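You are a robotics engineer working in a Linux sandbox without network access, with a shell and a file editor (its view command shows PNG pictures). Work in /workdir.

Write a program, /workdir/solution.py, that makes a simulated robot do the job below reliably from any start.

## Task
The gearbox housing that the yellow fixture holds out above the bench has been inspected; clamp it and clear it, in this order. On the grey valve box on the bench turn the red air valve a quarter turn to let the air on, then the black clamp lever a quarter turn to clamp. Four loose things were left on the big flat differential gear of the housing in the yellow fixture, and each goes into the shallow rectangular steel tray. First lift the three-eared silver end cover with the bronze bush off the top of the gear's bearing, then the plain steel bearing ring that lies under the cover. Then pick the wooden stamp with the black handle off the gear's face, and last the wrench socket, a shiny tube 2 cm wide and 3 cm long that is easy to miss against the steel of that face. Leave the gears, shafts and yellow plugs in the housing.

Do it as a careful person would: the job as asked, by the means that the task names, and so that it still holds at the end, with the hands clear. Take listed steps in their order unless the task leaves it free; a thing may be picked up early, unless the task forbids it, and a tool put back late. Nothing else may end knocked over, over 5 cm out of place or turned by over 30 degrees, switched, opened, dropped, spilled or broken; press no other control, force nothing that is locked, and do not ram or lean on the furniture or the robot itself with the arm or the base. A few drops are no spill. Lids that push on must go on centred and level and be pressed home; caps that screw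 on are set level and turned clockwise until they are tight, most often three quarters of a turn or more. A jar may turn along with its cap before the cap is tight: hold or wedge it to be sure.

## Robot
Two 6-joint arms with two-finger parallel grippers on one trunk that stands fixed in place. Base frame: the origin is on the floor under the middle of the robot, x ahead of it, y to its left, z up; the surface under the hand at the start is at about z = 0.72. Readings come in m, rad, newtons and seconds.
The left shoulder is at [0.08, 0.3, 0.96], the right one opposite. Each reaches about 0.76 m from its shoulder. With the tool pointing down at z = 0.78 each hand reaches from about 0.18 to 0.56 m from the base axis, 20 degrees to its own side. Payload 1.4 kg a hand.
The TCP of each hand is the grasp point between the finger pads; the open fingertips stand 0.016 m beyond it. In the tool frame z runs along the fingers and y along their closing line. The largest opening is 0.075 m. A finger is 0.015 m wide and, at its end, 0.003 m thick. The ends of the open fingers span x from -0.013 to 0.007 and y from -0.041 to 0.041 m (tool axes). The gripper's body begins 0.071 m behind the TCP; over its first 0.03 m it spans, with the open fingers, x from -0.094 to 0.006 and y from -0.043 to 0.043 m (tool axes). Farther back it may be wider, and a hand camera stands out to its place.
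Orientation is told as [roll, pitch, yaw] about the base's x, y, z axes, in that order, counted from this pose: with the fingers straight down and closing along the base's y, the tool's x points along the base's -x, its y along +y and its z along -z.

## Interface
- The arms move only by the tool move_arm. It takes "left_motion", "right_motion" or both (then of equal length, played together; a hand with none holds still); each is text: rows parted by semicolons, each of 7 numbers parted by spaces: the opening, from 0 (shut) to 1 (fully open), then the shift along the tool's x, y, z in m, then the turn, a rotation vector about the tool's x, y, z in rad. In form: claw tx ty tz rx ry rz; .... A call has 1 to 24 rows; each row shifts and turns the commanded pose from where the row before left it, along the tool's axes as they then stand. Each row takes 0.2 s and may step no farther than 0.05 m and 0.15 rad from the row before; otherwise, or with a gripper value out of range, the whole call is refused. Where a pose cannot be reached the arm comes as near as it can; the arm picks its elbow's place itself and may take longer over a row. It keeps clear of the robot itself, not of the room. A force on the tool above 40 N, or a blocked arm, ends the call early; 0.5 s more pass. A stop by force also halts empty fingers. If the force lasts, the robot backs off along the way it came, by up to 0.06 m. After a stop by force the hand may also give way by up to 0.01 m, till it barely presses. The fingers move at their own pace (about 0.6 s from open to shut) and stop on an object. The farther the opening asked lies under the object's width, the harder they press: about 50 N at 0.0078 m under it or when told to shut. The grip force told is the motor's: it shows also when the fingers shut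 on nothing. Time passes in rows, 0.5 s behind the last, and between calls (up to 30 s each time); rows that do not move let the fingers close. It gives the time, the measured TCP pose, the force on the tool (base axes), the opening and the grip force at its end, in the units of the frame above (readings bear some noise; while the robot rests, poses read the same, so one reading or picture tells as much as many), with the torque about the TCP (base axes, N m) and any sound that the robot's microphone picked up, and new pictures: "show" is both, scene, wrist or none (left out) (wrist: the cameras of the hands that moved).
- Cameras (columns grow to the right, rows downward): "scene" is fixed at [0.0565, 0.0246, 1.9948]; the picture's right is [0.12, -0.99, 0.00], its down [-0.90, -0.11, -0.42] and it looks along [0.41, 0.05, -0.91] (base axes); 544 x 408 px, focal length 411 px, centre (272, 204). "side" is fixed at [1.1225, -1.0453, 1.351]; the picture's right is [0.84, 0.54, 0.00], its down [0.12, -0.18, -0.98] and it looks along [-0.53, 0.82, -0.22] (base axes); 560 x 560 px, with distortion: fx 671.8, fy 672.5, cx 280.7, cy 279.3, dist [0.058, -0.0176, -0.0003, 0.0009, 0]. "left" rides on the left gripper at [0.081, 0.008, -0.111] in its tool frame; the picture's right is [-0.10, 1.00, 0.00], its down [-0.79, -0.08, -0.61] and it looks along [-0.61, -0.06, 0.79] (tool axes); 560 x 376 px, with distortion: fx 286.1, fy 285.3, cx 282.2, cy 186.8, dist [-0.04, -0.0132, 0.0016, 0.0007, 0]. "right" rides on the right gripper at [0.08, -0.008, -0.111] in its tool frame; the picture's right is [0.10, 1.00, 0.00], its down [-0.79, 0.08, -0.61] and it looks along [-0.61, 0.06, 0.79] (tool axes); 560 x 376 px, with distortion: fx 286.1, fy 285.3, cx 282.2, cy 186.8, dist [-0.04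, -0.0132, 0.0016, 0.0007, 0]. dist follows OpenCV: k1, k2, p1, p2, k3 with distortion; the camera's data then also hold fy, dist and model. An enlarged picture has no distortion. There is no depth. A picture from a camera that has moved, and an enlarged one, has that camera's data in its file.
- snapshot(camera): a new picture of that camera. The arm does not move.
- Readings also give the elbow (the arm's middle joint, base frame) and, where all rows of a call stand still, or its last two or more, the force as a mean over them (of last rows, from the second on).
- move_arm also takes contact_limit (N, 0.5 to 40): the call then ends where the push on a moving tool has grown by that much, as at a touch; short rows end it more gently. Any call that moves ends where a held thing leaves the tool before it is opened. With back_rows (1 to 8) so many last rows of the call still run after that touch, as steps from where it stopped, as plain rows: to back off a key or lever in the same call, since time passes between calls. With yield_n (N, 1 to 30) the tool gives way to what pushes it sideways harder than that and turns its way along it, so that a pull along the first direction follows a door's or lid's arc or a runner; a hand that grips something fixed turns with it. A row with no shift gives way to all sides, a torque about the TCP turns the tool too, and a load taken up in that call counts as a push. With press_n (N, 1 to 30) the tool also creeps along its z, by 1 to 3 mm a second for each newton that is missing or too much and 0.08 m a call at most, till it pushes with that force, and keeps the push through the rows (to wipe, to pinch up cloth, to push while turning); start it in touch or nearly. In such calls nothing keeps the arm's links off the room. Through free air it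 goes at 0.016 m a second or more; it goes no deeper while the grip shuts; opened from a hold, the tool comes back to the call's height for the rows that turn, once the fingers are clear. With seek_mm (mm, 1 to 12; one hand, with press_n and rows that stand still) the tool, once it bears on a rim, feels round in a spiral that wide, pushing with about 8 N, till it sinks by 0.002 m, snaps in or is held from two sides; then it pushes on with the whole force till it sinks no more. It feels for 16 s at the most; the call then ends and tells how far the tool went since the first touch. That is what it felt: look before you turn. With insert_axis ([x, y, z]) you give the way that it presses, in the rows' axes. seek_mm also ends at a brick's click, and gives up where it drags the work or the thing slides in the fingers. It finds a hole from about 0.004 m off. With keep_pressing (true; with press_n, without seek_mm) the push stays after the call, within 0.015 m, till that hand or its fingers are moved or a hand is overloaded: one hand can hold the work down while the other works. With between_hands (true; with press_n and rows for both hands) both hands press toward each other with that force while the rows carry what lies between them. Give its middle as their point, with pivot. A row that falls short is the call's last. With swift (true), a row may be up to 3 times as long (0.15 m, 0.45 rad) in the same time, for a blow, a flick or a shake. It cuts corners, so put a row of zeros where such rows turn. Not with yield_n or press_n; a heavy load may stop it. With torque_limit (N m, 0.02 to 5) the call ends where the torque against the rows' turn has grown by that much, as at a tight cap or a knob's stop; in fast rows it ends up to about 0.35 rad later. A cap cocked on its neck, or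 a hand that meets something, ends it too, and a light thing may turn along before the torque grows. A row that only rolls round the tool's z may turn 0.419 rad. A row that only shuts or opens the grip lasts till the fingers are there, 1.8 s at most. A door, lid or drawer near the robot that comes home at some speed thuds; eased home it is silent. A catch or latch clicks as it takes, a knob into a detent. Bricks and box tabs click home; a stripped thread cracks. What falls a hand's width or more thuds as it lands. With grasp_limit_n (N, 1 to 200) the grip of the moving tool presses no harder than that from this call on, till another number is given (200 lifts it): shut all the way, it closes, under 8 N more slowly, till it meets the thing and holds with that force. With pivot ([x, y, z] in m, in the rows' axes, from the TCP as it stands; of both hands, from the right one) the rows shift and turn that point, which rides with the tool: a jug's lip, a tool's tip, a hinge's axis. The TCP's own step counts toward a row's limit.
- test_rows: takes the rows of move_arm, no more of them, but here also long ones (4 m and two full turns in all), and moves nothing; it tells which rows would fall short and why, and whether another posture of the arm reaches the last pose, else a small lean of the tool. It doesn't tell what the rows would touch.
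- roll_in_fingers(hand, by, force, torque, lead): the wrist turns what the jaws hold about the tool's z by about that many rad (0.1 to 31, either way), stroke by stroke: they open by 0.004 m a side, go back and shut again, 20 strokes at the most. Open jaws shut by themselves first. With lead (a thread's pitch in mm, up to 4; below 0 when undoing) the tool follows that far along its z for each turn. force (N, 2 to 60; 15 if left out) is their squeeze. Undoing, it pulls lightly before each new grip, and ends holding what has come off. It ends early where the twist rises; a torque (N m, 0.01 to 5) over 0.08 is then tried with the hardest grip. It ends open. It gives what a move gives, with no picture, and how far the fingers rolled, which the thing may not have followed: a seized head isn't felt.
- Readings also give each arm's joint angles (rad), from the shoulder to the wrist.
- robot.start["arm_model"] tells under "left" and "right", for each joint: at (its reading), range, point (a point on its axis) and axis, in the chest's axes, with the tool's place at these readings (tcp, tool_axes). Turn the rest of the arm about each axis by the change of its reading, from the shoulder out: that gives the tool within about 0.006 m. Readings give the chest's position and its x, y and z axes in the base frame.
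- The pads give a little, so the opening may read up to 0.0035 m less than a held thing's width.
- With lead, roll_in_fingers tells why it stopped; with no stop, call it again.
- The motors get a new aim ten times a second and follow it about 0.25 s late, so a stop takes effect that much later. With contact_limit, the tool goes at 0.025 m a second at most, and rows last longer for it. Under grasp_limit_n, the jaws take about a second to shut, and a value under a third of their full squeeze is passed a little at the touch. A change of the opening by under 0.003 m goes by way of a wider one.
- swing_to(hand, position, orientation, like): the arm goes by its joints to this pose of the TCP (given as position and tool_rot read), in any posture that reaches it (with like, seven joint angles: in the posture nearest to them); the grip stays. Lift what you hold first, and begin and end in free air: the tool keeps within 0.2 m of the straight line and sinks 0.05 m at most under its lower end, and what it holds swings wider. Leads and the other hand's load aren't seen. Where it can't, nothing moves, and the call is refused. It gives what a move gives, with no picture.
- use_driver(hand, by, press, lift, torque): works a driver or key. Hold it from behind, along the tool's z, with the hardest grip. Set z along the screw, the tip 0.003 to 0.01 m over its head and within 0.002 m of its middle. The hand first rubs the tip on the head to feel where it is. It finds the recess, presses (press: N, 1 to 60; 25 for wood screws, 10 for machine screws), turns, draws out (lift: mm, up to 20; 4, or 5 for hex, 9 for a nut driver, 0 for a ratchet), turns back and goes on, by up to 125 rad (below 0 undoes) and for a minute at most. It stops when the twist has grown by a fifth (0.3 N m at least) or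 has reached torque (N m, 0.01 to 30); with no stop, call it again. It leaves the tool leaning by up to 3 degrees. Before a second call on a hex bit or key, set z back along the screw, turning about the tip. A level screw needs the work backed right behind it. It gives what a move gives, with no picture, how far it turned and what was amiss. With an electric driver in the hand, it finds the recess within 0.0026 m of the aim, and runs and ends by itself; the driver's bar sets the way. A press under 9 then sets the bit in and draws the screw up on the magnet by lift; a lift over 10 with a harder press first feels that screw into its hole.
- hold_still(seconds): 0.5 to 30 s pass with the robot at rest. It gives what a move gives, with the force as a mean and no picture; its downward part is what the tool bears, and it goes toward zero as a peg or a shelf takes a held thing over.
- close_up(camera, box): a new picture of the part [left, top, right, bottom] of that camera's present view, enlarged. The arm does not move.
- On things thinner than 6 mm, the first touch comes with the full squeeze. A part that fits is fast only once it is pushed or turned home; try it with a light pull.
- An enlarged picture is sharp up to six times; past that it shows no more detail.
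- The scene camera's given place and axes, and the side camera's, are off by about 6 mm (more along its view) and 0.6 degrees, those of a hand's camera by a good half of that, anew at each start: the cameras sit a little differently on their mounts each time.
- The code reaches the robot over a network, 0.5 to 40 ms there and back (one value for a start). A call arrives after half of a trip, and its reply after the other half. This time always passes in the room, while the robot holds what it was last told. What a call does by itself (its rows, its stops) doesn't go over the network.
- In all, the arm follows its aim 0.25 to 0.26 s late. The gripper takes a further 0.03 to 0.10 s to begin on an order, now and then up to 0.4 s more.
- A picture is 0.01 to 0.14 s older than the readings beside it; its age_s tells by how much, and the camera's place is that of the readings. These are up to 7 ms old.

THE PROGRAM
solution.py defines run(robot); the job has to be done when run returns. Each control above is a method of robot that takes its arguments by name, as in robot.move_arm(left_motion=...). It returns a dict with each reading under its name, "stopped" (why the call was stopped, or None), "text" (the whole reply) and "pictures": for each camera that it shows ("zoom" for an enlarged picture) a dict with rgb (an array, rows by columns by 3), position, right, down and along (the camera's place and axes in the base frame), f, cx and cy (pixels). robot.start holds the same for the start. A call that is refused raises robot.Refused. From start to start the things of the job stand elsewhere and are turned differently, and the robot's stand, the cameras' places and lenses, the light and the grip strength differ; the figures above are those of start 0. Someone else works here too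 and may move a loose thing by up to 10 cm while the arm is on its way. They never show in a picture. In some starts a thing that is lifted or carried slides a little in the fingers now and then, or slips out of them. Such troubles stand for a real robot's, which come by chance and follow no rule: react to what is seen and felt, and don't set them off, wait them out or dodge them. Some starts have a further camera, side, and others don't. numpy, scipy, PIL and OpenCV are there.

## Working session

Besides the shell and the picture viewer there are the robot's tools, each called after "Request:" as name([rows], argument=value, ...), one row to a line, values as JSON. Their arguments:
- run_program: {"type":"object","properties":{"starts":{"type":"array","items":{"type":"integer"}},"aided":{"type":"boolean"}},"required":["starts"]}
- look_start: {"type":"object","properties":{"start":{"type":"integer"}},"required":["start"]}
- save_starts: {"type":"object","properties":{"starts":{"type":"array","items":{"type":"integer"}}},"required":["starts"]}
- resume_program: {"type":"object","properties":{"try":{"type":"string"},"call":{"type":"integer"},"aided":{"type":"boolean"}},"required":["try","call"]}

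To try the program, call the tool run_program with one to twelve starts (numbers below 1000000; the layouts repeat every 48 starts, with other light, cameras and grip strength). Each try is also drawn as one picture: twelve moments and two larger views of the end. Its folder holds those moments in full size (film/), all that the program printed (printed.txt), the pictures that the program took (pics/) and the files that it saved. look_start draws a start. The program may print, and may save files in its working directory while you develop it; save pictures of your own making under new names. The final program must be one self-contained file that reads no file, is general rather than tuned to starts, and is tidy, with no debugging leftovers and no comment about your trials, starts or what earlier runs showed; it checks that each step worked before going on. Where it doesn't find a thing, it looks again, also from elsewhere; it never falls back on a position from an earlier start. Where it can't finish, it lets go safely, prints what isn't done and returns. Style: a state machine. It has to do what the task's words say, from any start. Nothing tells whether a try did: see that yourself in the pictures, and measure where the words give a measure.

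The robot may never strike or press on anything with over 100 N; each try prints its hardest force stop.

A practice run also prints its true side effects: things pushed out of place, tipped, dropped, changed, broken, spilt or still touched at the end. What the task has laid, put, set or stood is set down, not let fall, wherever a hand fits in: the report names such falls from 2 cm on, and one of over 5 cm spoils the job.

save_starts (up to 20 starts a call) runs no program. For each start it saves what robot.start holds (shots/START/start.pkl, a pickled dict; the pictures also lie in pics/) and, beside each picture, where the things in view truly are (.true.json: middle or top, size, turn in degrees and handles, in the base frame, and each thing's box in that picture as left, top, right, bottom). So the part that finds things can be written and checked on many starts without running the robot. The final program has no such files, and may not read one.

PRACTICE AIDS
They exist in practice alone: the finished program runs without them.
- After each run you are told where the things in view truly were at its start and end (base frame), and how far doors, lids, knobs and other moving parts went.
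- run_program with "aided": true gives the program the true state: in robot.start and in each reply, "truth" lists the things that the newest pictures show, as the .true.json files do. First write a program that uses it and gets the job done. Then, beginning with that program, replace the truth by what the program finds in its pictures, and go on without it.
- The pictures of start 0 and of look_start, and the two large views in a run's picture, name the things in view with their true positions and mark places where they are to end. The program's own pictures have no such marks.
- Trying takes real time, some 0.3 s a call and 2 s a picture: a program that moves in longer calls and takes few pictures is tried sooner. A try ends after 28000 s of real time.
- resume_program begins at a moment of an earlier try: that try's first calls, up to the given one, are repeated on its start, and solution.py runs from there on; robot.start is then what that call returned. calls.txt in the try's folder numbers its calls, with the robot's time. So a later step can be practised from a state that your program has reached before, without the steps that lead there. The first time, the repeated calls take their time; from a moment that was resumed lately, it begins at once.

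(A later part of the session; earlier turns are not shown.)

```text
truly, at the start (base frame, m): red air valve middle [0.58, -0.146, 0.794], turned to 0.0 degrees (shut 0.0, open 90.0); black clamp lever middle [0.596, -0.255, 0.794], turned to 90.0 degrees (shut 0.0, open 90.0); bearing end cover middle [0.63, 0.246, 1.227], turned -90.0 degrees; steel drip tray middle [0.332, -0.143, 0.732], turned 175.0 degrees; bearing outer ring middle [0.627, 0.249, 1.209], turned -90.0 degrees; inspection stamp middle [0.558, 0.208, 1.195], turned -59.0 degrees; socket middle [0.565, 0.29, 1.175], turned -90.0 degrees; taper roller bearing middle [0.56, 0.31, 0.735], turned -90.0 degrees; taper roller bearing middle [0.56, 0.23, 0.735], turned -60.0 degrees; taper roller bearing middle [0.56, 0.15, 0.735], turned -30.0 degrees; blue parts tray middle [0.61, 0.19, 0.729], turned -90.0 degrees; plugs drawer middle [0.386, -0.07, 0.597], slid to 0.0 (shut 0.0, open 0.36); taper roller bearing middle [0.56, 0.07, 0.735], turned 0.0 degrees; bolts drawer middle [0.386, -0.57, 0.597], slid to 0.0 (shut 0.0, open 0.36); differential gear middle [0.627, 0.249, 1.111], turned -39.0 degrees; gauge plunger middle [0.64, -0.63, 0.801], slid to -0.0 (shut 0.0, open 0.037)
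truly, at the end (base frame, m): red air valve middle [0.596, -0.13, 0.794], turned to 90.0 degrees (shut 0.0, open 90.0); black clamp lever middle [0.58, -0.271, 0.794], turned to -0.0 degrees (shut 0.0, open 90.0); bearing end cover middle [0.344, -0.184, 0.734], turned -148.0 degrees; steel drip tray middle [0.332, -0.143, 0.732], turned 175.0 degrees; bearing outer ring middle [0.305, -0.093, 0.732], turned -161.0 degrees; inspection stamp middle [0.378, -0.095, 0.758], turned -109.0 degrees; socket middle [0.279, -0.211, 0.738], turned -153.0 degrees; differential gear middle [0.627, 0.249, 1.111], turned -39.0 degrees; taper roller bearing middle [0.56, 0.31, 0.735], turned -90.0 degrees; taper roller bearing middle [0.56, 0.23, 0.735], turned -60.0 degrees; taper roller bearing middle [0.56, 0.15, 0.735], turned -30.0 degrees; short-pinion output shaft middle [0.682, 0.135, 1.082], turned -22.0 degrees; blue parts tray middle [0.61, 0.19, 0.729], turned -90.0 degrees; taper roller bearing middle [0.56, 0.07, 0.735], turned 0.0 degrees; gearbox housing middle [0.706, 0.218, 1.061], turned -39.0 degrees; wide-gear output shaft middle [0.758, 0.261, 1.079], turned -5.0 degrees
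truly, parts that move: red air valve turns from 0 (shut) to 90 (open) degrees: 0 at the start, 0 to 90 on the way, 90 at the end; black clamp lever turns from 0 (shut) to 90 (open) degrees: 90 at the start, -0 to 90 on the way, -0 at the end; plugs drawer slides from 0 (shut) to 360 (open) mm: 0 at the start, 0 to 0 on the way, 0 at the end; bolts drawer slides from 0 (shut) to 360 (open) mm: 0 at the start, 0 to 0 on the way, 0 at the end; gauge plunger slides from 0 (shut) to 37 (open) mm: -0 at the start, -0 to -0 on the way, -0 at the end; gauge lifting lever turns from 0 (shut) to 60 (open) degrees: -0 at the start, -0 to -0 on the way, -0 at the end; bronze bush slides from 0 (shut) to 11 (open) mm: 0 at the start, 0 to 0 on the way, 0 at the end; yellow clamp jaw slides from -3 (shut) to 40 (open) mm: 0.7 at the start, 0.7 to 0.7 on the way, 0.7 at the end
Setback: the socket is not where it was.
All done.

start 2016: the program ran to its end; ended at 379 s after 253 calls; force stops 0; side effects: none; picture: runs/070_start2016/film.png
truly, at the start (base frame, m): red air valve middle [0.58, -0.146, 0.794], turned to 0.0 degrees (shut 0.0, open 90.0); black clamp lever middle [0.596, -0.255, 0.794], turned to 90.0 degrees (shut 0.0, open 90.0); bearing end cover middle [0.63, 0.246, 1.227], turned -90.0 degrees; steel drip tray middle [0.365, -0.03, 0.732], turned -38.0 degrees; bearing outer ring middle [0.627, 0.249, 1.209], turned -90.0 degrees; inspection stamp middle [0.558, 0.208, 1.195], turned -59.0 degrees; socket middle [0.565, 0.29, 1.175], turned -90.0 degrees; taper roller bearing middle [0.56, 0.31, 0.735], turned -90.0 degrees; taper roller bearing middle [0.56, 0.23, 0.735], turned -60.0 degrees; taper roller bearing middle [0.56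, 0.15, 0.735], turned -30.0 degrees; blue parts tray middle [0.61, 0.19, 0.729], turned -90.0 degrees; plugs drawer middle [0.386, -0.07, 0.597], slid to 0.0 (shut 0.0, open 0.36); taper roller bearing middle [0.56, 0.07, 0.735], turned 0.0 degrees; bolts drawer middle [0.386, -0.57, 0.597], slid to 0.0 (shut 0.0, open 0.36); differential gear middle [0.627, 0.249, 1.111], turned -39.0 degrees; gauge plunger middle [0.64, -0.63, 0.801], slid to -0.0 (shut 0.0, open 0.037)
truly, at the end (base frame, m): red air valve middle [0.596, -0.13, 0.794], turned to 90.0 degrees (shut 0.0, open 90.0); black clamp lever middle [0.58, -0.271, 0.794], turned to -0.0 degrees (shut 0.0, open 90.0); bearing end cover middle [0.362, -0.06, 0.734], turned -135.0 degrees; steel drip tray middle [0.365, -0.03, 0.732], turned -38.0 degrees; bearing outer ring middle [0.362, 0.028, 0.732], turned -84.0 degrees; inspection stamp middle [0.422, -0.002, 0.758], turned -97.0 degrees; socket middle [0.308, -0.016, 0.738], turned -122.0 degrees; differential gear middle [0.627, 0.249, 1.111], turned -39.0 degrees; taper roller bearing middle [0.56, 0.23, 0.735], turned -60.0 degrees; taper roller bearing middle [0.56, 0.15, 0.735], turned -30.0 degrees; short-pinion output shaft middle [0.682, 0.135, 1.082], turned -22.0 degrees; blue parts tray middle [0.61, 0.19, 0.729], turned -90.0 degrees; taper roller bearing middle [0.56, 0.07, 0.735], turned 0.0 degrees; gearbox housing middle [0.706, 0.218, 1.061], turned -39.0 degrees; wide-gear output shaft middle [0.758, 0.261, 1.079], turned -5.0 degrees; bolts drawer middle [0.386, -0.57, 0.597], slid to 0.0 (shut 0.0, open 0.36)
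truly, parts that move: red air valve turns from 0 (shut) to 90 (open) degrees: 0 at the start, 0 to 90 on the way, 90 at the end; black clamp lever turns from 0 (shut) to 90 (open) degrees: 90 at the start, -0 to 90 on the way, -0 at the end; plugs drawer slides from 0 (shut) to 360 (open) mm: 0 at the start, 0 to 0 on the way, 0 at the end; bolts drawer slides from 0 (shut) to 360 (open) mm: 0 at the start, 0 to 0 on the way, 0 at the end; gauge plunger slides from 0 (shut) to 37 (open) mm: -0 at the start, -0 to -0 on the way, -0 at the end; bronze bush slides from 0 (shut) to 11 (open) mm: 0 at the start, 0 to 0 on the way, 0 at the end; yellow clamp jaw slides from -3 (shut) to 40 (open) mm: 0.7 at the start, 0.7 to 0.7 on the way, 0.7 at the end; gauge lifting lever turns from 0 (shut) to 60 (open) degrees: -0 at the start, -0 to -0 on the way, -0 at the end
All done.

start 2020: the program ran to its end; ended at 456 s after 307 calls; force stops 0; side effects: none; picture: runs/070_start2020/film.png
truly, at the start (base frame, m): red air valve middle [0.63, -0.096, 0.794], turned to 0.0 degrees (shut 0.0, open 90.0); black clamp lever middle [0.646, -0.205, 0.794], turned to 90.0 degrees (shut 0.0, open 90.0); bearing end cover middle [0.68, 0.296, 1.227], turned -90.0 degrees; steel drip tray middle [0.426, -0.122, 0.732], turned -46.0 degrees; bearing outer ring middle [0.677, 0.299, 1.209], turned -90.0 degrees; inspection stamp middle [0.608, 0.258, 1.195], turned -59.0 degrees; socket middle [0.615, 0.34, 1.175], turned -90.0 degrees; taper roller bearing middle [0.61, 0.28, 0.735], turned -60.0 degrees; taper roller bearing middle [0.61, 0.36, 0.735], turned -90.0 degrees; taper roller bearing middle [0.61, 0.2, 0.735], turned -30.0 degrees;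 blue parts tray middle [0.66, 0.24, 0.729], turned -90.0 degrees; taper roller bearing middle [0.61, 0.12, 0.735], turned 0.0 degrees; differential gear middle [0.677, 0.299, 1.111], turned -39.0 degrees; bolts drawer middle [0.436, -0.52, 0.597], slid to 0.0 (shut 0.0, open 0.36); gauge power key middle [0.678, -0.58, 0.855], slid to -0.0 (shut 0.0, open 0.002); short-pinion output shaft middle [0.732, 0.185, 1.082], turned -22.0 degrees
truly, at the end (base frame, m): red air valve middle [0.646, -0.08, 0.794], turned to 90.0 degrees (shut 0.0, open 90.0); black clamp lever middle [0.63, -0.221, 0.794], turned to -0.0 degrees (shut 0.0, open 90.0); bearing end cover middle [0.406, -0.165, 0.734], turned -124.0 degrees; steel drip tray middle [0.426, -0.122, 0.732], turned -46.0 degrees; bearing outer ring middle [0.43, -0.081, 0.732], turned -122.0 degrees; inspection stamp middle [0.49, -0.111, 0.758], turned -78.0 degrees; socket middle [0.337, -0.128, 0.738], turned -109.0 degrees; differential gear middle [0.677, 0.299, 1.111], turned -39.0 degrees; taper roller bearing middle [0.61, 0.28, 0.735], turned -60.0 degrees; taper roller bearing middle [0.61, 0.36, 0.735], turned -90.0 degrees; short-pinion output shaft middle [0.732, 0.185, 1.082], turned -22.0 degrees; taper roller bearing middle [0.61, 0.2, 0.735], turned -30.0 degrees; taper roller bearing middle [0.61, 0.12, 0.735], turned 0.0 degrees; blue parts tray middle [0.66, 0.24, 0.729], turned -90.0 degrees; gearbox housing middle [0.756, 0.268, 1.061], turned -39.0 degrees; wide-gear output shaft middle [0.808, 0.311, 1.079], turned -5.0 degrees
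truly, parts that move: red air valve turns from 0 (shut) to 90 (open) degrees: 0 at the start, 0 to 90 on the way, 90 at the end; black clamp lever turns from 0 (shut) to 90 (open) degrees: 90 at the start, -0 to 90 on the way, -0 at the end; bolts drawer slides from 0 (shut) to 360 (open) mm: 0 at the start, 0 to 0 on the way, 0 at the end; gauge power key slides from 0 (shut) to 2 (open) mm: -0 at the start, -0 to -0 on the way, -0 at the end; plugs drawer slides from 0 (shut) to 360 (open) mm: 0 at the start, 0 to 0 on the way, 0 at the end; gauge plunger slides from 0 (shut) to 37 (open) mm: -0 at the start, -0 to -0 on the way, -0 at the end; gauge lifting lever turns from 0 (shut) to 60 (open) degrees: -0 at the start, -0 to -0 on the way, -0 at the end; bronze bush slides from 0 (shut) to 11 (open) mm: 0 at the start, 0 to 0 on the way, 0 at the end
All done.

start 2024: the program ran to its end; ended at 375 s after 236 calls; force stops 0; side effects: none; picture: runs/070_start2024/film.png
truly, at the start (base frame, m): red air valve middle [0.53, -0.146, 0.794], turned to 0.0 degrees (shut 0.0, open 90.0); black clamp lever middle [0.546, -0.255, 0.794], turned to 90.0 degrees (shut 0.0, open 90.0); bearing end cover middle [0.58, 0.246, 1.227], turned -90.0 degrees; steel drip tray middle [0.307, -0.179, 0.732], turned -163.0 degrees; bearing outer ring middle [0.577, 0.249, 1.209], turned -90.0 degrees; inspection stamp middle [0.508, 0.208, 1.195], turned -59.0 degrees; socket middle [0.515, 0.29, 1.175], turned -90.0 degrees; taper roller bearing middle [0.51, 0.31, 0.735], turned -90.0 degrees; taper roller bearing middle [0.51, 0.23, 0.735], turned -60.0 degrees; taper roller bearing middle [0.51, 0.15, 0.735], turned -30.0 degrees; blue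 parts tray middle [0.56, 0.19, 0.729], turned -90.0 degrees; taper roller bearing middle [0.51, 0.07, 0.735], turned 0.0 degrees; differential gear middle [0.577, 0.249, 1.111], turned -39.0 degrees; plugs drawer middle [0.336, -0.07, 0.597], slid to 0.0 (shut 0.0, open 0.36); gauge plunger middle [0.59, -0.63, 0.801], slid to -0.0 (shut 0.0, open 0.037); bolts drawer middle [0.336, -0.57, 0.597], slid to 0.0 (shut 0.0, open 0.36)
truly, at the end (base frame, m): red air valve middle [0.546, -0.13, 0.794], turned to 90.0 degrees (shut 0.0, open 90.0); black clamp lever middle [0.53, -0.271, 0.794], turned to -0.0 degrees (shut 0.0, open 90.0); bearing end cover middle [0.31, -0.156, 0.734], turned -166.0 degrees; steel drip tray middle [0.307, -0.18, 0.732], turned -163.0 degrees; bearing outer ring middle [0.288, -0.247, 0.732], turned 145.0 degrees; inspection stamp middle [0.362, -0.221, 0.758], turned -112.0 degrees; socket middle [0.329, -0.086, 0.738], turned -155.0 degrees; taper roller bearing middle [0.51, 0.31, 0.735], turned -90.0 degrees; differential gear middle [0.577, 0.249, 1.111], turned -39.0 degrees; taper roller bearing middle [0.51, 0.23, 0.735], turned -60.0 degrees; taper roller bearing middle [0.51, 0.15, 0.735], turned -30.0 degrees; blue parts tray middle [0.56, 0.19, 0.729], turned -90.0 degrees; short-pinion output shaft middle [0.632, 0.135, 1.082], turned -22.0 degrees; taper roller bearing middle [0.51, 0.07, 0.735], turned 0.0 degrees; gauge lifting lever middle [0.595, -0.674, 0.858], turned to -0.0 degrees (shut 0.0, open 60.0); bolts drawer middle [0.336, -0.57, 0.597], slid to 0.0 (shut 0.0, open 0.36)
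truly, parts that move: red air valve turns from 0 (shut) to 90 (open) degrees: 0 at the start, 0 to 90 on the way, 90 at the end; black clamp lever turns from 0 (shut) to 90 (open) degrees: 90 at the start, -0 to 90 on the way, -0 at the end; plugs drawer slides from 0 (shut) to 360 (open) mm: 0 at the start, 0 to 0 on the way, 0 at the end; gauge plunger slides from 0 (shut) to 37 (open) mm: -0 at the start, -0 to -0 on the way, -0 at the end; bolts drawer slides from 0 (shut) to 360 (open) mm: 0 at the start, 0 to 0 on the way, 0 at the end; bronze bush slides from 0 (shut) to 11 (open) mm: 0 at the start, 0 to 0 on the way, 0 at the end; yellow clamp jaw slides from -3 (shut) to 40 (open) mm: 0.7 at the start, 0.7 to 0.7 on the way, 0.7 at the end; gauge lifting lever turns from 0 (shut) to 60 (open) degrees: -0 at the start, -0 to -0 on the way, -0 at the end
All done.

start 2028: the program ran to its end; ended at 377 s after 245 calls; force stops 0; side effects: none; picture: runs/070_start2028/film.png
truly, at the start (base frame, m): red air valve middle [0.58, -0.146, 0.794], turned to 0.0 degrees (shut 0.0, open 90.0); black clamp lever middle [0.596, -0.255, 0.794], turned to 90.0 degrees (shut 0.0, open 90.0); bearing end cover middle [0.63, 0.246, 1.227], turned -90.0 degrees; steel drip tray middle [0.411, -0.115, 0.732], turned -9.0 degrees; bearing outer ring middle [0.627, 0.249, 1.209], turned -90.0 degrees; inspection stamp middle [0.558, 0.208, 1.195], turned -59.0 degrees; socket middle [0.565, 0.29, 1.175], turned -90.0 degrees; taper roller bearing middle [0.56, 0.31, 0.735], turned -90.0 degrees; taper roller bearing middle [0.56, 0.23, 0.735], turned -60.0 degrees; taper roller bearing middle [0.56, 0.15, 0.735], turned -30.0 degrees;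 blue parts tray middle [0.61, 0.19, 0.729], turned -90.0 degrees; plugs drawer middle [0.386, -0.07, 0.597], slid to 0.0 (shut 0.0, open 0.36); taper roller bearing middle [0.56, 0.07, 0.735], turned 0.0 degrees; differential gear middle [0.627, 0.249, 1.111], turned -39.0 degrees; gauge plunger middle [0.64, -0.63, 0.801], slid to -0.0 (shut 0.0, open 0.037)
truly, at the end (base frame, m): red air valve middle [0.596, -0.13, 0.794], turned to 90.0 degrees (shut 0.0, open 90.0); black clamp lever middle [0.58, -0.271, 0.794], turned to -0.0 degrees (shut 0.0, open 90.0); bearing end cover middle [0.418, -0.154, 0.734], turned -123.0 degrees; steel drip tray middle [0.411, -0.115, 0.732], turned -9.0 degrees; bearing outer ring middle [0.387, -0.065, 0.732], turned -88.0 degrees; inspection stamp middle [0.459, -0.063, 0.758], turned -99.0 degrees; socket middle [0.354, -0.12, 0.738], turned -95.0 degrees; differential gear middle [0.627, 0.249, 1.111], turned -39.0 degrees; taper roller bearing middle [0.56, 0.31, 0.735], turned -90.0 degrees; taper roller bearing middle [0.56, 0.23, 0.735], turned -60.0 degrees; taper roller bearing middle [0.56, 0.15, 0.735], turned -30.0 degrees; short-pinion output shaft middle [0.682, 0.135, 1.082], turned -22.0 degrees; blue parts tray middle [0.61, 0.19, 0.729], turned -90.0 degrees; taper roller bearing middle [0.56, 0.07, 0.735], turned 0.0 degrees; gauge power key middle [0.628, -0.63, 0.855], slid to -0.0 (shut 0.0, open 0.002); gearbox housing middle [0.706, 0.218, 1.061], turned -39.0 degrees
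truly, parts that move: red air valve turns from 0 (shut) to 90 (open) degrees: 0 at the start, 0 to 90 on the way, 90 at the end; black clamp lever turns from 0 (shut) to 90 (open) degrees: 90 at the start, -0 to 90 on the way, -0 at the end; plugs drawer slides from 0 (shut) to 360 (open) mm: 0 at the start, 0 to 0 on the way, 0 at the end; gauge plunger slides from 0 (shut) to 37 (open) mm: -0 at the start, -0 to -0 on the way, -0 at the end; gauge lifting lever turns from 0 (shut) to 60 (open) degrees: -0 at the start, -0 to -0 on the way, -0 at the end; bronze bush slides from 0 (shut) to 11 (open) mm: 0 at the start, 0 to 0 on the way, 0 at the end; bolts drawer slides from 0 (shut) to 360 (open) mm: 0 at the start, 0 to 0 on the way, 0 at the end; yellow clamp jaw slides from -3 (shut) to 40 (open) mm: 0.7 at the start, 0.7 to 0.7 on the way, 0.7 at the end
All done.

start 2032: the program ran to its end; ended at 427 s after 279 calls; force stops 0; side effects: none; picture: runs/070_start2032/film.png
truly, at the start (base frame, m): red air valve middle [0.63, -0.096, 0.794], turned to 0.0 degrees (shut 0.0, open 90.0); black clamp lever middle [0.646, -0.205, 0.794], turned to 90.0 degrees (shut 0.0, open 90.0); bearing end cover middle [0.68, 0.296, 1.227], turned -90.0 degrees; steel drip tray middle [0.405, -0.039, 0.732], turned -9.0 degrees; bearing outer ring middle [0.677, 0.299, 1.209], turned -90.0 degrees; inspection stamp middle [0.608, 0.258, 1.195], turned -59.0 degrees; socket middle [0.615, 0.34, 1.175], turned -90.0 degrees; taper roller bearing middle [0.61, 0.28, 0.735], turned -60.0 degrees; taper roller bearing middle [0.61, 0.36, 0.735], turned -90.0 degrees; taper roller bearing middle [0.61, 0.2, 0.735], turned -30.0 degrees; blue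 parts tray middle [0.66, 0.24, 0.729], turned -90.0 degrees; taper roller bearing middle [0.61, 0.12, 0.735], turned 0.0 degrees; differential gear middle [0.677, 0.299, 1.111], turned -39.0 degrees; gauge power key middle [0.678, -0.58, 0.855], slid to -0.0 (shut 0.0, open 0.002); short-pinion output shaft middle [0.732, 0.185, 1.082], turned -22.0 degrees; plugs drawer middle [0.436, -0.02, 0.597], slid to 0.0 (shut 0.0, open 0.36)
truly, at the end (base frame, m): red air valve middle [0.646, -0.08, 0.794], turned to 90.0 degrees (shut 0.0, open 90.0); black clamp lever middle [0.63, -0.221, 0.794], turned to -0.0 degrees (shut 0.0, open 90.0); bearing end cover middle [0.406, -0.082, 0.734], turned -118.0 degrees; steel drip tray middle [0.405, -0.039, 0.732], turned -9.0 degrees; bearing outer ring middle [0.382, 0.011, 0.732], turned -71.0 degrees; inspection stamp middle [0.455, 0.009, 0.758], turned -71.0 degrees; socket middle [0.34, -0.044, 0.738], turned -128.0 degrees; differential gear middle [0.677, 0.299, 1.111], turned -39.0 degrees; taper roller bearing middle [0.61, 0.28, 0.735], turned -60.0 degrees; taper roller bearing middle [0.61, 0.36, 0.735], turned -90.0 degrees; taper roller bearing middle [0.61, 0.2, 0.735], turned -30.0 degrees; short-pinion output shaft middle [0.732, 0.185, 1.082], turned -22.0 degrees; blue parts tray middle [0.66, 0.24, 0.729], turned -90.0 degrees; taper roller bearing middle [0.61, 0.12, 0.735], turned 0.0 degrees; gearbox housing middle [0.756, 0.268, 1.061], turned -39.0 degrees; wide-gear output shaft middle [0.808, 0.311, 1.079], turned -5.0 degrees
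truly, parts that move: red air valve turns from 0 (shut) to 90 (open) degrees: 0 at the start, 0 to 90 on the way, 90 at the end; black clamp lever turns from 0 (shut) to 90 (open) degrees: 90 at the start, -0 to 90 on the way, -0 at the end; gauge power key slides from 0 (shut) to 2 (open) mm: -0 at the start, -0 to -0 on the way, -0 at the end; plugs drawer slides from 0 (shut) to 360 (open) mm: 0 at the start, 0 to 0 on the way, 0 at the end; bronze bush slides from 0 (shut) to 11 (open) mm: 0 at the start, 0 to 0 on the way, 0 at the end; bolts drawer slides from 0 (shut) to 360 (open) mm: 0 at the start, 0 to 0 on the way, 0 at the end; yellow clamp jaw slides from -3 (shut) to 40 (open) mm: 0.7 at the start, 0.7 to 0.7 on the way, 0.7 at the end
All done.

start 2036: the program ran to its end; ended at 467 s after 298 calls; force stops 0; side effects: none; picture: runs/070_start2036/film.png
truly, at the start (base frame, m): red air valve middle [0.63, -0.096, 0.794], turned to 0.0 degrees (shut 0.0, open 90.0); black clamp lever middle [0.646, -0.205, 0.794], turned to 90.0 degrees (shut 0.0, open 90.0); bearing end cover middle [0.68, 0.296, 1.227], turned -90.0 degrees; steel drip tray middle [0.389, -0.117, 0.732], turned 1.0 degrees; bearing outer ring middle [0.677, 0.299, 1.209], turned -90.0 degrees; inspection stamp middle [0.608, 0.258, 1.195], turned -59.0 degrees; socket middle [0.615, 0.34, 1.175], turned -90.0 degrees; taper roller bearing middle [0.61, 0.28, 0.735], turned -60.0 degrees; taper roller bearing middle [0.61, 0.36, 0.735], turned -90.0 degrees; taper roller bearing middle [0.61, 0.2, 0.735], turned -30.0 degrees; blue parts tray middle [0.66, 0.24, 0.729], turned -90.0 degrees; taper roller bearing middle [0.61, 0.12, 0.735], turned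 0.0 degrees; differential gear middle [0.677, 0.299, 1.111], turned -39.0 degrees; gauge power key middle [0.678, -0.58, 0.855], slid to -0.0 (shut 0.0, open 0.002); plugs drawer middle [0.436, -0.02, 0.597], slid to 0.0 (shut 0.0, open 0.36); short-pinion output shaft middle [0.732, 0.185, 1.082], turned -22.0 degrees
truly, at the end (base frame, m): red air valve middle [0.646, -0.08, 0.794], turned to 90.0 degrees (shut 0.0, open 90.0); black clamp lever middle [0.63, -0.221, 0.794], turned to 1.3 degrees (shut 0.0, open 90.0); bearing end cover middle [0.399, -0.163, 0.734], turned -118.0 degrees; steel drip tray middle [0.389, -0.117, 0.732], turned 1.0 degrees; bearing outer ring middle [0.36, -0.078, 0.732], turned 172.0 degrees; inspection stamp middle [0.423, -0.057, 0.758], turned -81.0 degrees; socket middle [0.332, -0.122, 0.738], turned -115.0 degrees; differential gear middle [0.677, 0.299, 1.111], turned -39.0 degrees; taper roller bearing middle [0.61, 0.28, 0.735], turned -60.0 degrees; taper roller bearing middle [0.61, 0.36, 0.735], turned -90.0 degrees; taper roller bearing middle [0.61, 0.2, 0.735], turned -30.0 degrees; short-pinion output shaft middle [0.732, 0.185, 1.082], turned -22.0 degrees; taper roller bearing middle [0.61, 0.12, 0.735], turned 0.0 degrees; blue parts tray middle [0.66, 0.24, 0.729], turned -90.0 degrees; gearbox housing middle [0.756, 0.268, 1.061], turned -39.0 degrees; wide-gear output shaft middle [0.808, 0.311, 1.079], turned -5.0 degrees
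truly, parts that move: red air valve turns from 0 (shut) to 90 (open) degrees: 0 at the start, 0 to 90 on the way, 90 at the end; black clamp lever turns from 0 (shut) to 90 (open) degrees: 90 at the start, 1.3 to 90 on the way, 1.3 at the end; gauge power key slides from 0 (shut) to 2 (open) mm: -0 at the start, -0 to -0 on the way, -0 at the end; plugs drawer slides from 0 (shut) to 360 (open) mm: 0 at the start, 0 to 0 on the way, 0 at the end; gauge plunger slides from 0 (shut) to 37 (open) mm: -0 at the start, -0 to -0 on the way, -0 at the end; gauge lifting lever turns from 0 (shut) to 60 (open) degrees: -0 at the start, -0 to -0 on the way, -0 at the end; bronze bush slides from 0 (shut) to 11 (open) mm: 0 at the start, 0 to 0 on the way, 0 at the end; yellow clamp jaw slides from -3 (shut) to 40 (open) mm: 0.7 at the start, 0.7 to 0.7 on the way, 0.7 at the end
All done.

start 2040: the program ran to its end; ended at 367 s after 242 calls; force stops 0; side effects: none; picture: runs/070_start2040/film.png
truly, at the start (base frame, m): red air valve middle [0.58, -0.146, 0.794], turned to 0.0 degrees (shut 0.0, open 90.0); black clamp lever middle [0.596, -0.255, 0.794], turned to 90.0 degrees (shut 0.0, open 90.0); bearing end cover middle [0.63, 0.246, 1.227], turned -90.0 degrees; steel drip tray middle [0.347, 0.03, 0.732], turned 64.0 degrees; bearing outer ring middle [0.627, 0.249, 1.209], turned -90.0 degrees; inspection stamp middle [0.558, 0.208, 1.195], turned -59.0 degrees; socket middle [0.565, 0.29, 1.175], turned -90.0 degrees; taper roller bearing middle [0.56, 0.31, 0.735], turned -90.0 degrees; taper roller bearing middle [0.56, 0.23, 0.735], turned -60.0 degrees; taper roller bearing middle [0.56, 0.15, 0.735], turned -30.0 degrees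; blue parts tray middle [0.61, 0.19, 0.729], turned -90.0 degrees; plugs drawer middle [0.386, -0.07, 0.597], slid to 0.0 (shut 0.0, open 0.36); taper roller bearing middle [0.56, 0.07, 0.735], turned 0.0 degrees; bolts drawer middle [0.386, -0.57, 0.597], slid to 0.0 (shut 0.0, open 0.36); differential gear middle [0.627, 0.249, 1.111], turned -39.0 degrees; gauge plunger middle [0.64, -0.63, 0.801], slid to -0.0 (shut 0.0, open 0.037)
truly, at the end (base frame, m): red air valve middle [0.596, -0.13, 0.794], turned to 90.0 degrees (shut 0.0, open 90.0); black clamp lever middle [0.58, -0.271, 0.794], turned to -0.0 degrees (shut 0.0, open 90.0); bearing end cover middle [0.378, -0.01, 0.734], turned -132.0 degrees; steel drip tray middle [0.347, 0.03, 0.732], turned 64.0 degrees; bearing outer ring middle [0.331, 0.067, 0.732], turned -127.0 degrees; inspection stamp middle [0.285, 0.012, 0.758], turned -125.0 degrees; socket middle [0.428, 0.048, 0.738], turned -165.0 degrees; differential gear middle [0.627, 0.249, 1.111], turned -39.0 degrees; taper roller bearing middle [0.56, 0.23, 0.735], turned -60.0 degrees; taper roller bearing middle [0.56, 0.31, 0.735], turned -90.0 degrees; taper roller bearing middle [0.56, 0.15, 0.735], turned -30.0 degrees; short-pinion output shaft middle [0.682, 0.135, 1.082], turned -22.0 degrees; bronze bush middle [0.378, -0.01, 0.745], slid to 0.0 (shut 0.0, open 0.011); blue parts tray middle [0.61, 0.19, 0.729], turned -90.0 degrees; taper roller bearing middle [0.56, 0.07, 0.735], turned 0.0 degrees; gearbox housing middle [0.706, 0.218, 1.061], turned -39.0 degrees
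truly, parts that move: red air valve turns from 0 (shut) to 90 (open) degrees: 0 at the start, 0 to 90 on the way, 90 at the end; black clamp lever turns from 0 (shut) to 90 (open) degrees: 90 at the start, -0 to 90 on the way, -0 at the end; plugs drawer slides from 0 (shut) to 360 (open) mm: 0 at the start, 0 to 0 on the way, 0 at the end; bolts drawer slides from 0 (shut) to 360 (open) mm: 0 at the start, 0 to 0 on the way, 0 at the end; gauge plunger slides from 0 (shut) to 37 (open) mm: -0 at the start, -0 to -0 on the way, -0 at the end; bronze bush slides from 0 (shut) to 11 (open) mm: 0 at the start, 0 to 0 on the way, 0 at the end; yellow clamp jaw slides from -3 (shut) to 40 (open) mm: 0.7 at the start, 0.7 to 0.7 on the way, 0.7 at the end; gauge lifting lever turns from 0 (shut) to 60 (open) degrees: -0 at the start, -0 to -0 on the way, -0 at the end
All done.

start 2044: the program ran to its end; ended at 385 s after 256 calls; force stops 0; side effects: none; picture: runs/070_start2044/film.png
truly, at the start (base frame, m): red air valve middle [0.53, -0.146, 0.794], turned to 0.0 degrees (shut 0.0, open 90.0); black clamp lever middle [0.546, -0.255, 0.794], turned to 90.0 degrees (shut 0.0, open 90.0); bearing end cover middle [0.58, 0.246, 1.227], turned -90.0 degrees; steel drip tray middle [0.343, -0.111, 0.732], turned -4.0 degrees; bearing outer ring middle [0.577, 0.249, 1.209], turned -90.0 degrees; inspection stamp middle [0.508, 0.208, 1.195], turned -59.0 degrees; socket middle [0.515, 0.29, 1.175], turned -90.0 degrees; taper roller bearing middle [0.51, 0.31, 0.735], turned -90.0 degrees; taper roller bearing middle [0.51, 0.23, 0.735], turned -60.0 degrees; taper roller bearing middle [0.51, 0.15, 0.735], turned -30.0 degrees;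 blue parts tray middle [0.56, 0.19, 0.729], turned -90.0 degrees; taper roller bearing middle [0.51, 0.07, 0.735], turned 0.0 degrees; differential gear middle [0.577, 0.249, 1.111], turned -39.0 degrees; plugs drawer middle [0.336, -0.07, 0.597], slid to 0.0 (shut 0.0, open 0.36); gauge power key middle [0.578, -0.63, 0.855], slid to -0.0 (shut 0.0, open 0.002); gauge plunger middle [0.59, -0.63, 0.801], slid to -0.0 (shut 0.0, open 0.037)
truly, at the end (base frame, m): red air valve middle [0.546, -0.13, 0.794], turned to 90.0 degrees (shut 0.0, open 90.0); black clamp lever middle [0.53, -0.271, 0.794], turned to -0.0 degrees (shut 0.0, open 90.0); bearing end cover middle [0.357, -0.151, 0.734], turned -142.0 degrees; steel drip tray middle [0.343, -0.111, 0.732], turned -4.0 degrees; bearing outer ring middle [0.316, -0.063, 0.732], turned -151.0 degrees; inspection stamp middle [0.382, -0.051, 0.758], turned -107.0 degrees; socket middle [0.292, -0.172, 0.738], turned -147.0 degrees; differential gear middle [0.577, 0.249, 1.111], turned -39.0 degrees; taper roller bearing middle [0.51, 0.23, 0.735], turned -60.0 degrees; taper roller bearing middle [0.51, 0.31, 0.735], turned -90.0 degrees; taper roller bearing middle [0.51, 0.15, 0.735], turned -30.0 degrees; short-pinion output shaft middle [0.632, 0.135, 1.082], turned -22.0 degrees; gauge power key middle [0.578, -0.63, 0.855], slid to -0.0 (shut 0.0, open 0.002); blue parts tray middle [0.56, 0.19, 0.729], turned -90.0 degrees; gauge lifting lever middle [0.595, -0.674, 0.858], turned to -0.0 degrees (shut 0.0, open 60.0); taper roller bearing middle [0.51, 0.07, 0.735], turned 0.0 degrees
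truly, parts that move: red air valve turns from 0 (shut) to 90 (open) degrees: 0 at the start, 0 to 90 on the way, 90 at the end; black clamp lever turns from 0 (shut) to 90 (open) degrees: 90 at the start, -0 to 90 on the way, -0 at the end; plugs drawer slides from 0 (shut) to 360 (open) mm: 0 at the start, 0 to 0 on the way, 0 at the end; gauge power key slides from 0 (shut) to 2 (open) mm: -0 at the start, -0 to -0 on the way, -0 at the end; gauge plunger slides from 0 (shut) to 37 (open) mm: -0 at the start, -0 to -0 on the way, -0 at the end; gauge lifting lever turns from 0 (shut) to 60 (open) degrees: -0 at the start, -0 to -0 on the way, -0 at the end; bronze bush slides from 0 (shut) to 11 (open) mm: 0 at the start, 0 to 0 on the way, 0 at the end; bolts drawer slides from 0 (shut) to 360 (open) mm: 0 at the start, 0 to 0 on the way, 0 at the end
All done.
```

```bash
cd /workdir; ls runs | tail -15; ls runs/070_start2004; cat runs/070_start2004/printed.txt; echo ---; cat runs/070_start2012/printed.txt; wc -l solution.py; md5sum solution.py
```

```text
069_start7039
069_start7041
069_start7053
070_start2000
070_start2004
070_start2008
070_start2012
070_start2016
070_start2020
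070_start2024
070_start2028
070_start2032
070_start2036
070_start2040
070_start2044
calls.txt
film
film.png
pics
printed.txt
solution.py
Setback: the left arm stopped in row 4 (left hand): the held thing left the tool; the commanded pose is now the measured one.
Setback: the left arm stopped in row 7 (left hand): the held thing left the tool; the commanded pose is now the measured one.
All done.
---
Setback: the socket is not where it was.
All done.
1770 solution.py
7bafca31a87c3221aaac1cfa70daa39c  solution.py
```

View /workdir/runs/070_start2004/film.png

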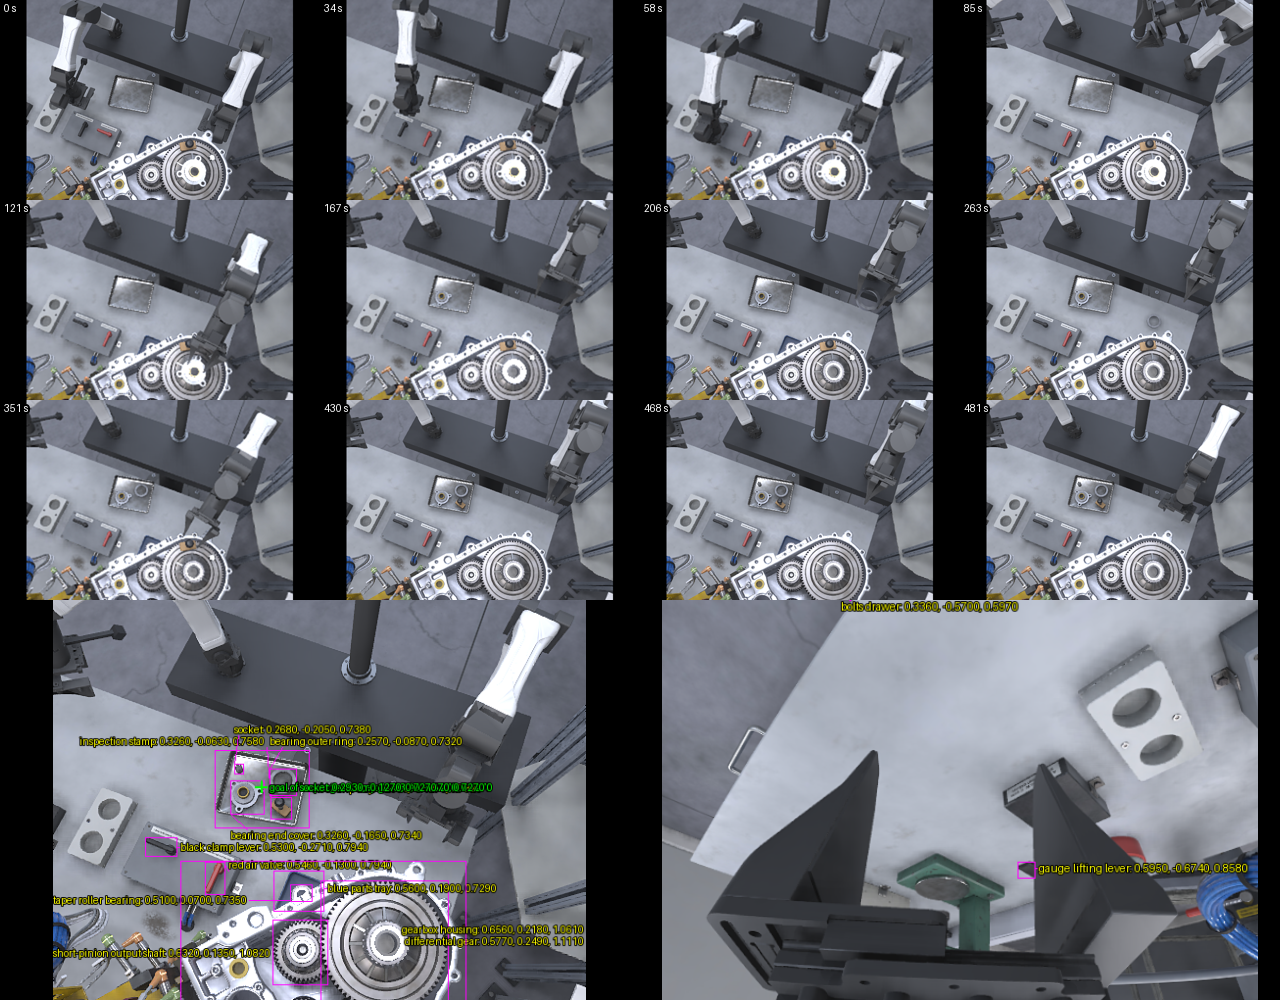

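```bash
cd /workdir; grep -n -i "left the tool" runs/070_start2004/calls.txt | cut -c1-300; wc -l runs/070_start2004/calls.txt; sed -n 1,5p runs/070_start2004/calls.txt | cut -c1-250; ls runs/070_start2004/pics | wc -l; ls runs/070_start2004/pics | grep png | tr '\n' ' '
```

```text
320 runs/070_start2004/calls.txt
1 0.6 s close_up
2 1.2 s close_up
3 1.9 s close_up
4 4.0 s move_arm
5 5.0 s hold_still
172
000_left.png 000_right.png 000_scene.png 000_side.png 001_zoom.png 002_zoom.png 003_zoom.png 006_right.png 036_right.png 054_right.png 074_right.png 078_scene.png 080_scene.png 082_scene.png 087_left.png 090_scene.png 091_zoom.png 093_left.png 097_left.png 102_left.png 105_left.png 118_scene.png 119_zoom.png 124_left.png 136_left.png 139_scene.png 140_zoom.png 142_left.png 145_left.png 150_left.png 153_left.png 162_scene.png 163_zoom.png 170_scene.png 171_zoom.png 172_zoom.png 175_left.png 179_left.png 181_left.png 185_left.png 189_left.png 202_scene.png 203_zoom.png 204_zoom.png 207_left.png 211_left.png 213_left.png 217_left.png 220_left.png 233_left.png 236_left.png 247_left.png 249_scene.png 250_zoom.png 252_left.png 255_left.png 259_left.png 262_left.png 277_scene.png 278_zoom.png 282_left.png 294_left.png 296_scene.png 297_zoom.png 299_left.png 302_left.png 306_left.png 309_left.png 320_scene.png 321_zoom.png 325_left.png 337_left.png 340_left.png 342_scene.png 343_zoom.png 344_zoom.png 345_zoom.png 347_scene.png 348_zoom.png 349_zoom.png 350_zoom.png 352_scene.png 353_zoom.png 354_zoom.png 355_zoom.png 356_zoom.png 
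```

View /workdir/runs/070_start2012/film.png

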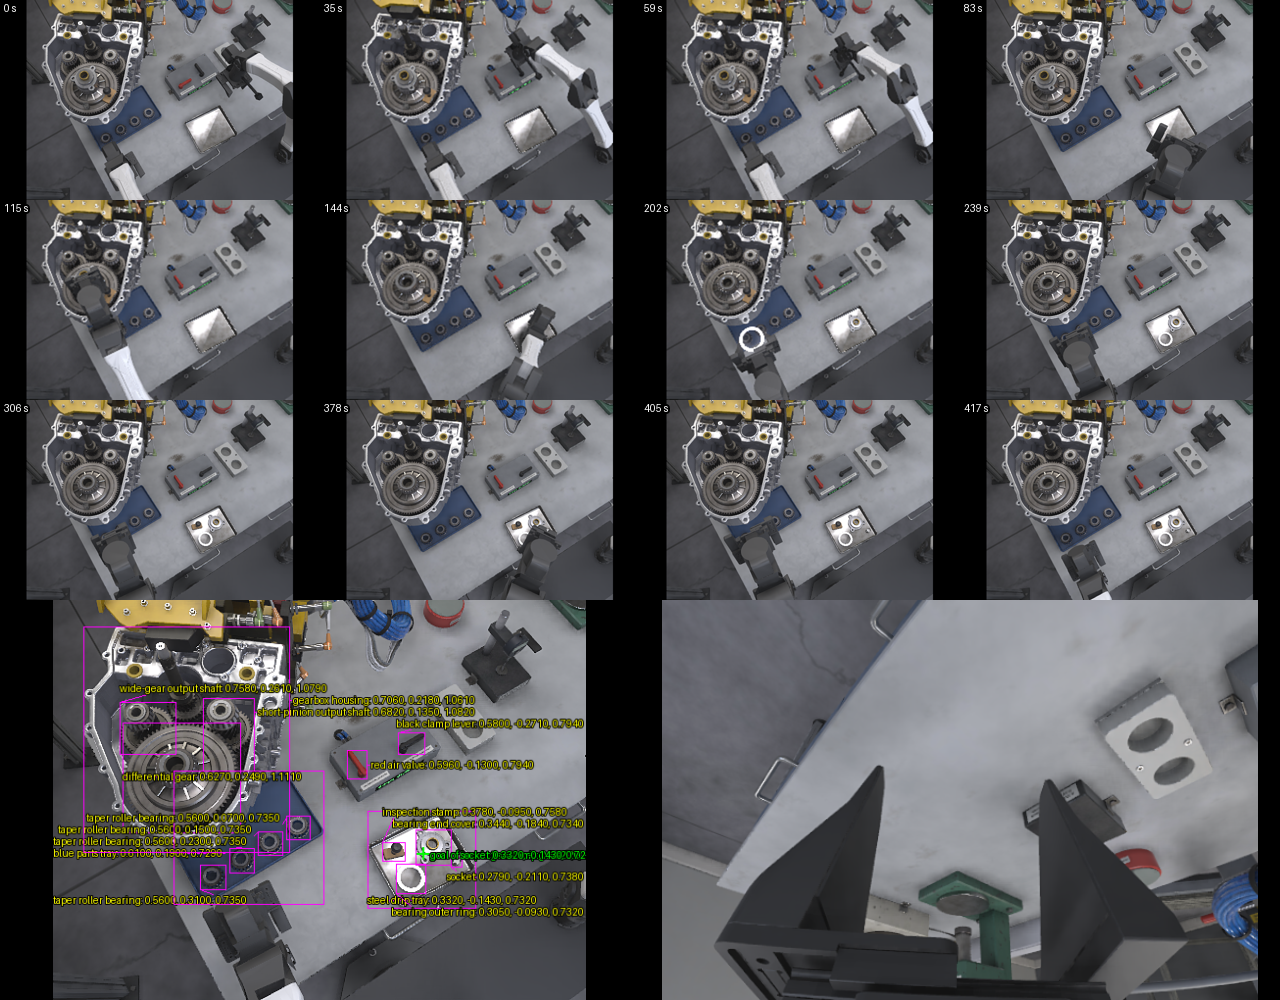

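```bash
cd /workdir; cat > /tmp/sheet.py <<'E'
import sys, cv2, numpy as np
d=sys.argv[1]; out=sys.argv[2]; names=sys.argv[3:]
ims=[]
for n in names:
    im=cv2.imread(f'{d}/pics/{n}.png'); s=min(400/im.shape[1],300/im.shape[0]); im=cv2.resize(im,None,fx=s,fy=s,interpolation=cv2.INTER_AREA)
    c=np.zeros((300,400,3),np.uint8); c[:im.shape[0],:im.shape[1]]=im[:300,:400]; cv2.putText(c,n,(5,15),0,0.5,(0,255,255),1); ims.append(c)
while len(ims)%4: ims.append(np.zeros((300,400,3),np.uint8))
cv2.imwrite(out,np.vstack([np.hstack(ims[i:i+4]) for i in range(0,len(ims),4)]))
E
python3 /tmp/sheet.py runs/070_start2004 /tmp/s2004.png 153_left 162_scene 163_zoom 170_scene 189_left 202_scene 207_left 220_left 233_left 236_left 247_left 249_scene; sed -n 135,185p runs/070_start2004/calls.txt | tr '\n' ';'
```

```text
135 201.9 s move_arm;136 205.5 s move_arm;137 205.6 s snapshot;138 205.8 s close_up;139 213.5 s move_arm;140 214.7 s move_arm;141 215.8 s move_arm;142 216.6 s swing_to;143 220.6 s move_arm;144 220.6 s snapshot;145 220.8 s close_up;146 221.2 s close_up;147 227.1 s move_arm;148 228.1 s hold_still;149 228.1 s snapshot;150 233.2 s move_arm;151 234.3 s hold_still;152 234.3 s snapshot;153 235.8 s hold_still;154 235.8 s snapshot;155 240.5 s move_arm;156 242.1 s move_arm;157 243.1 s hold_still;158 243.1 s snapshot;159 244.9 s move_arm;160 245.9 s hold_still;161 246.0 s snapshot;162 247.4 s move_arm;163 248.5 s move_arm;164 249.4 s move_arm;165 250.6 s move_arm;166 251.9 s move_arm;167 253.1 s move_arm;168 254.4 s move_arm;169 256.5 s move_arm;170 257.6 s move_arm;171 258.4 s swing_to;172 262.8 s move_arm;173 262.8 s snapshot;174 263.0 s close_up;175 263.4 s close_up;176 269.4 s move_arm;177 270.4 s hold_still;178 270.4 s snapshot;179 275.6 s move_arm;180 276.6 s hold_still;181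 276.7 s snapshot;182 278.1 s hold_still;183 278.2 s snapshot;184 282.6 s move_arm;185 284.1 s move_arm;
```

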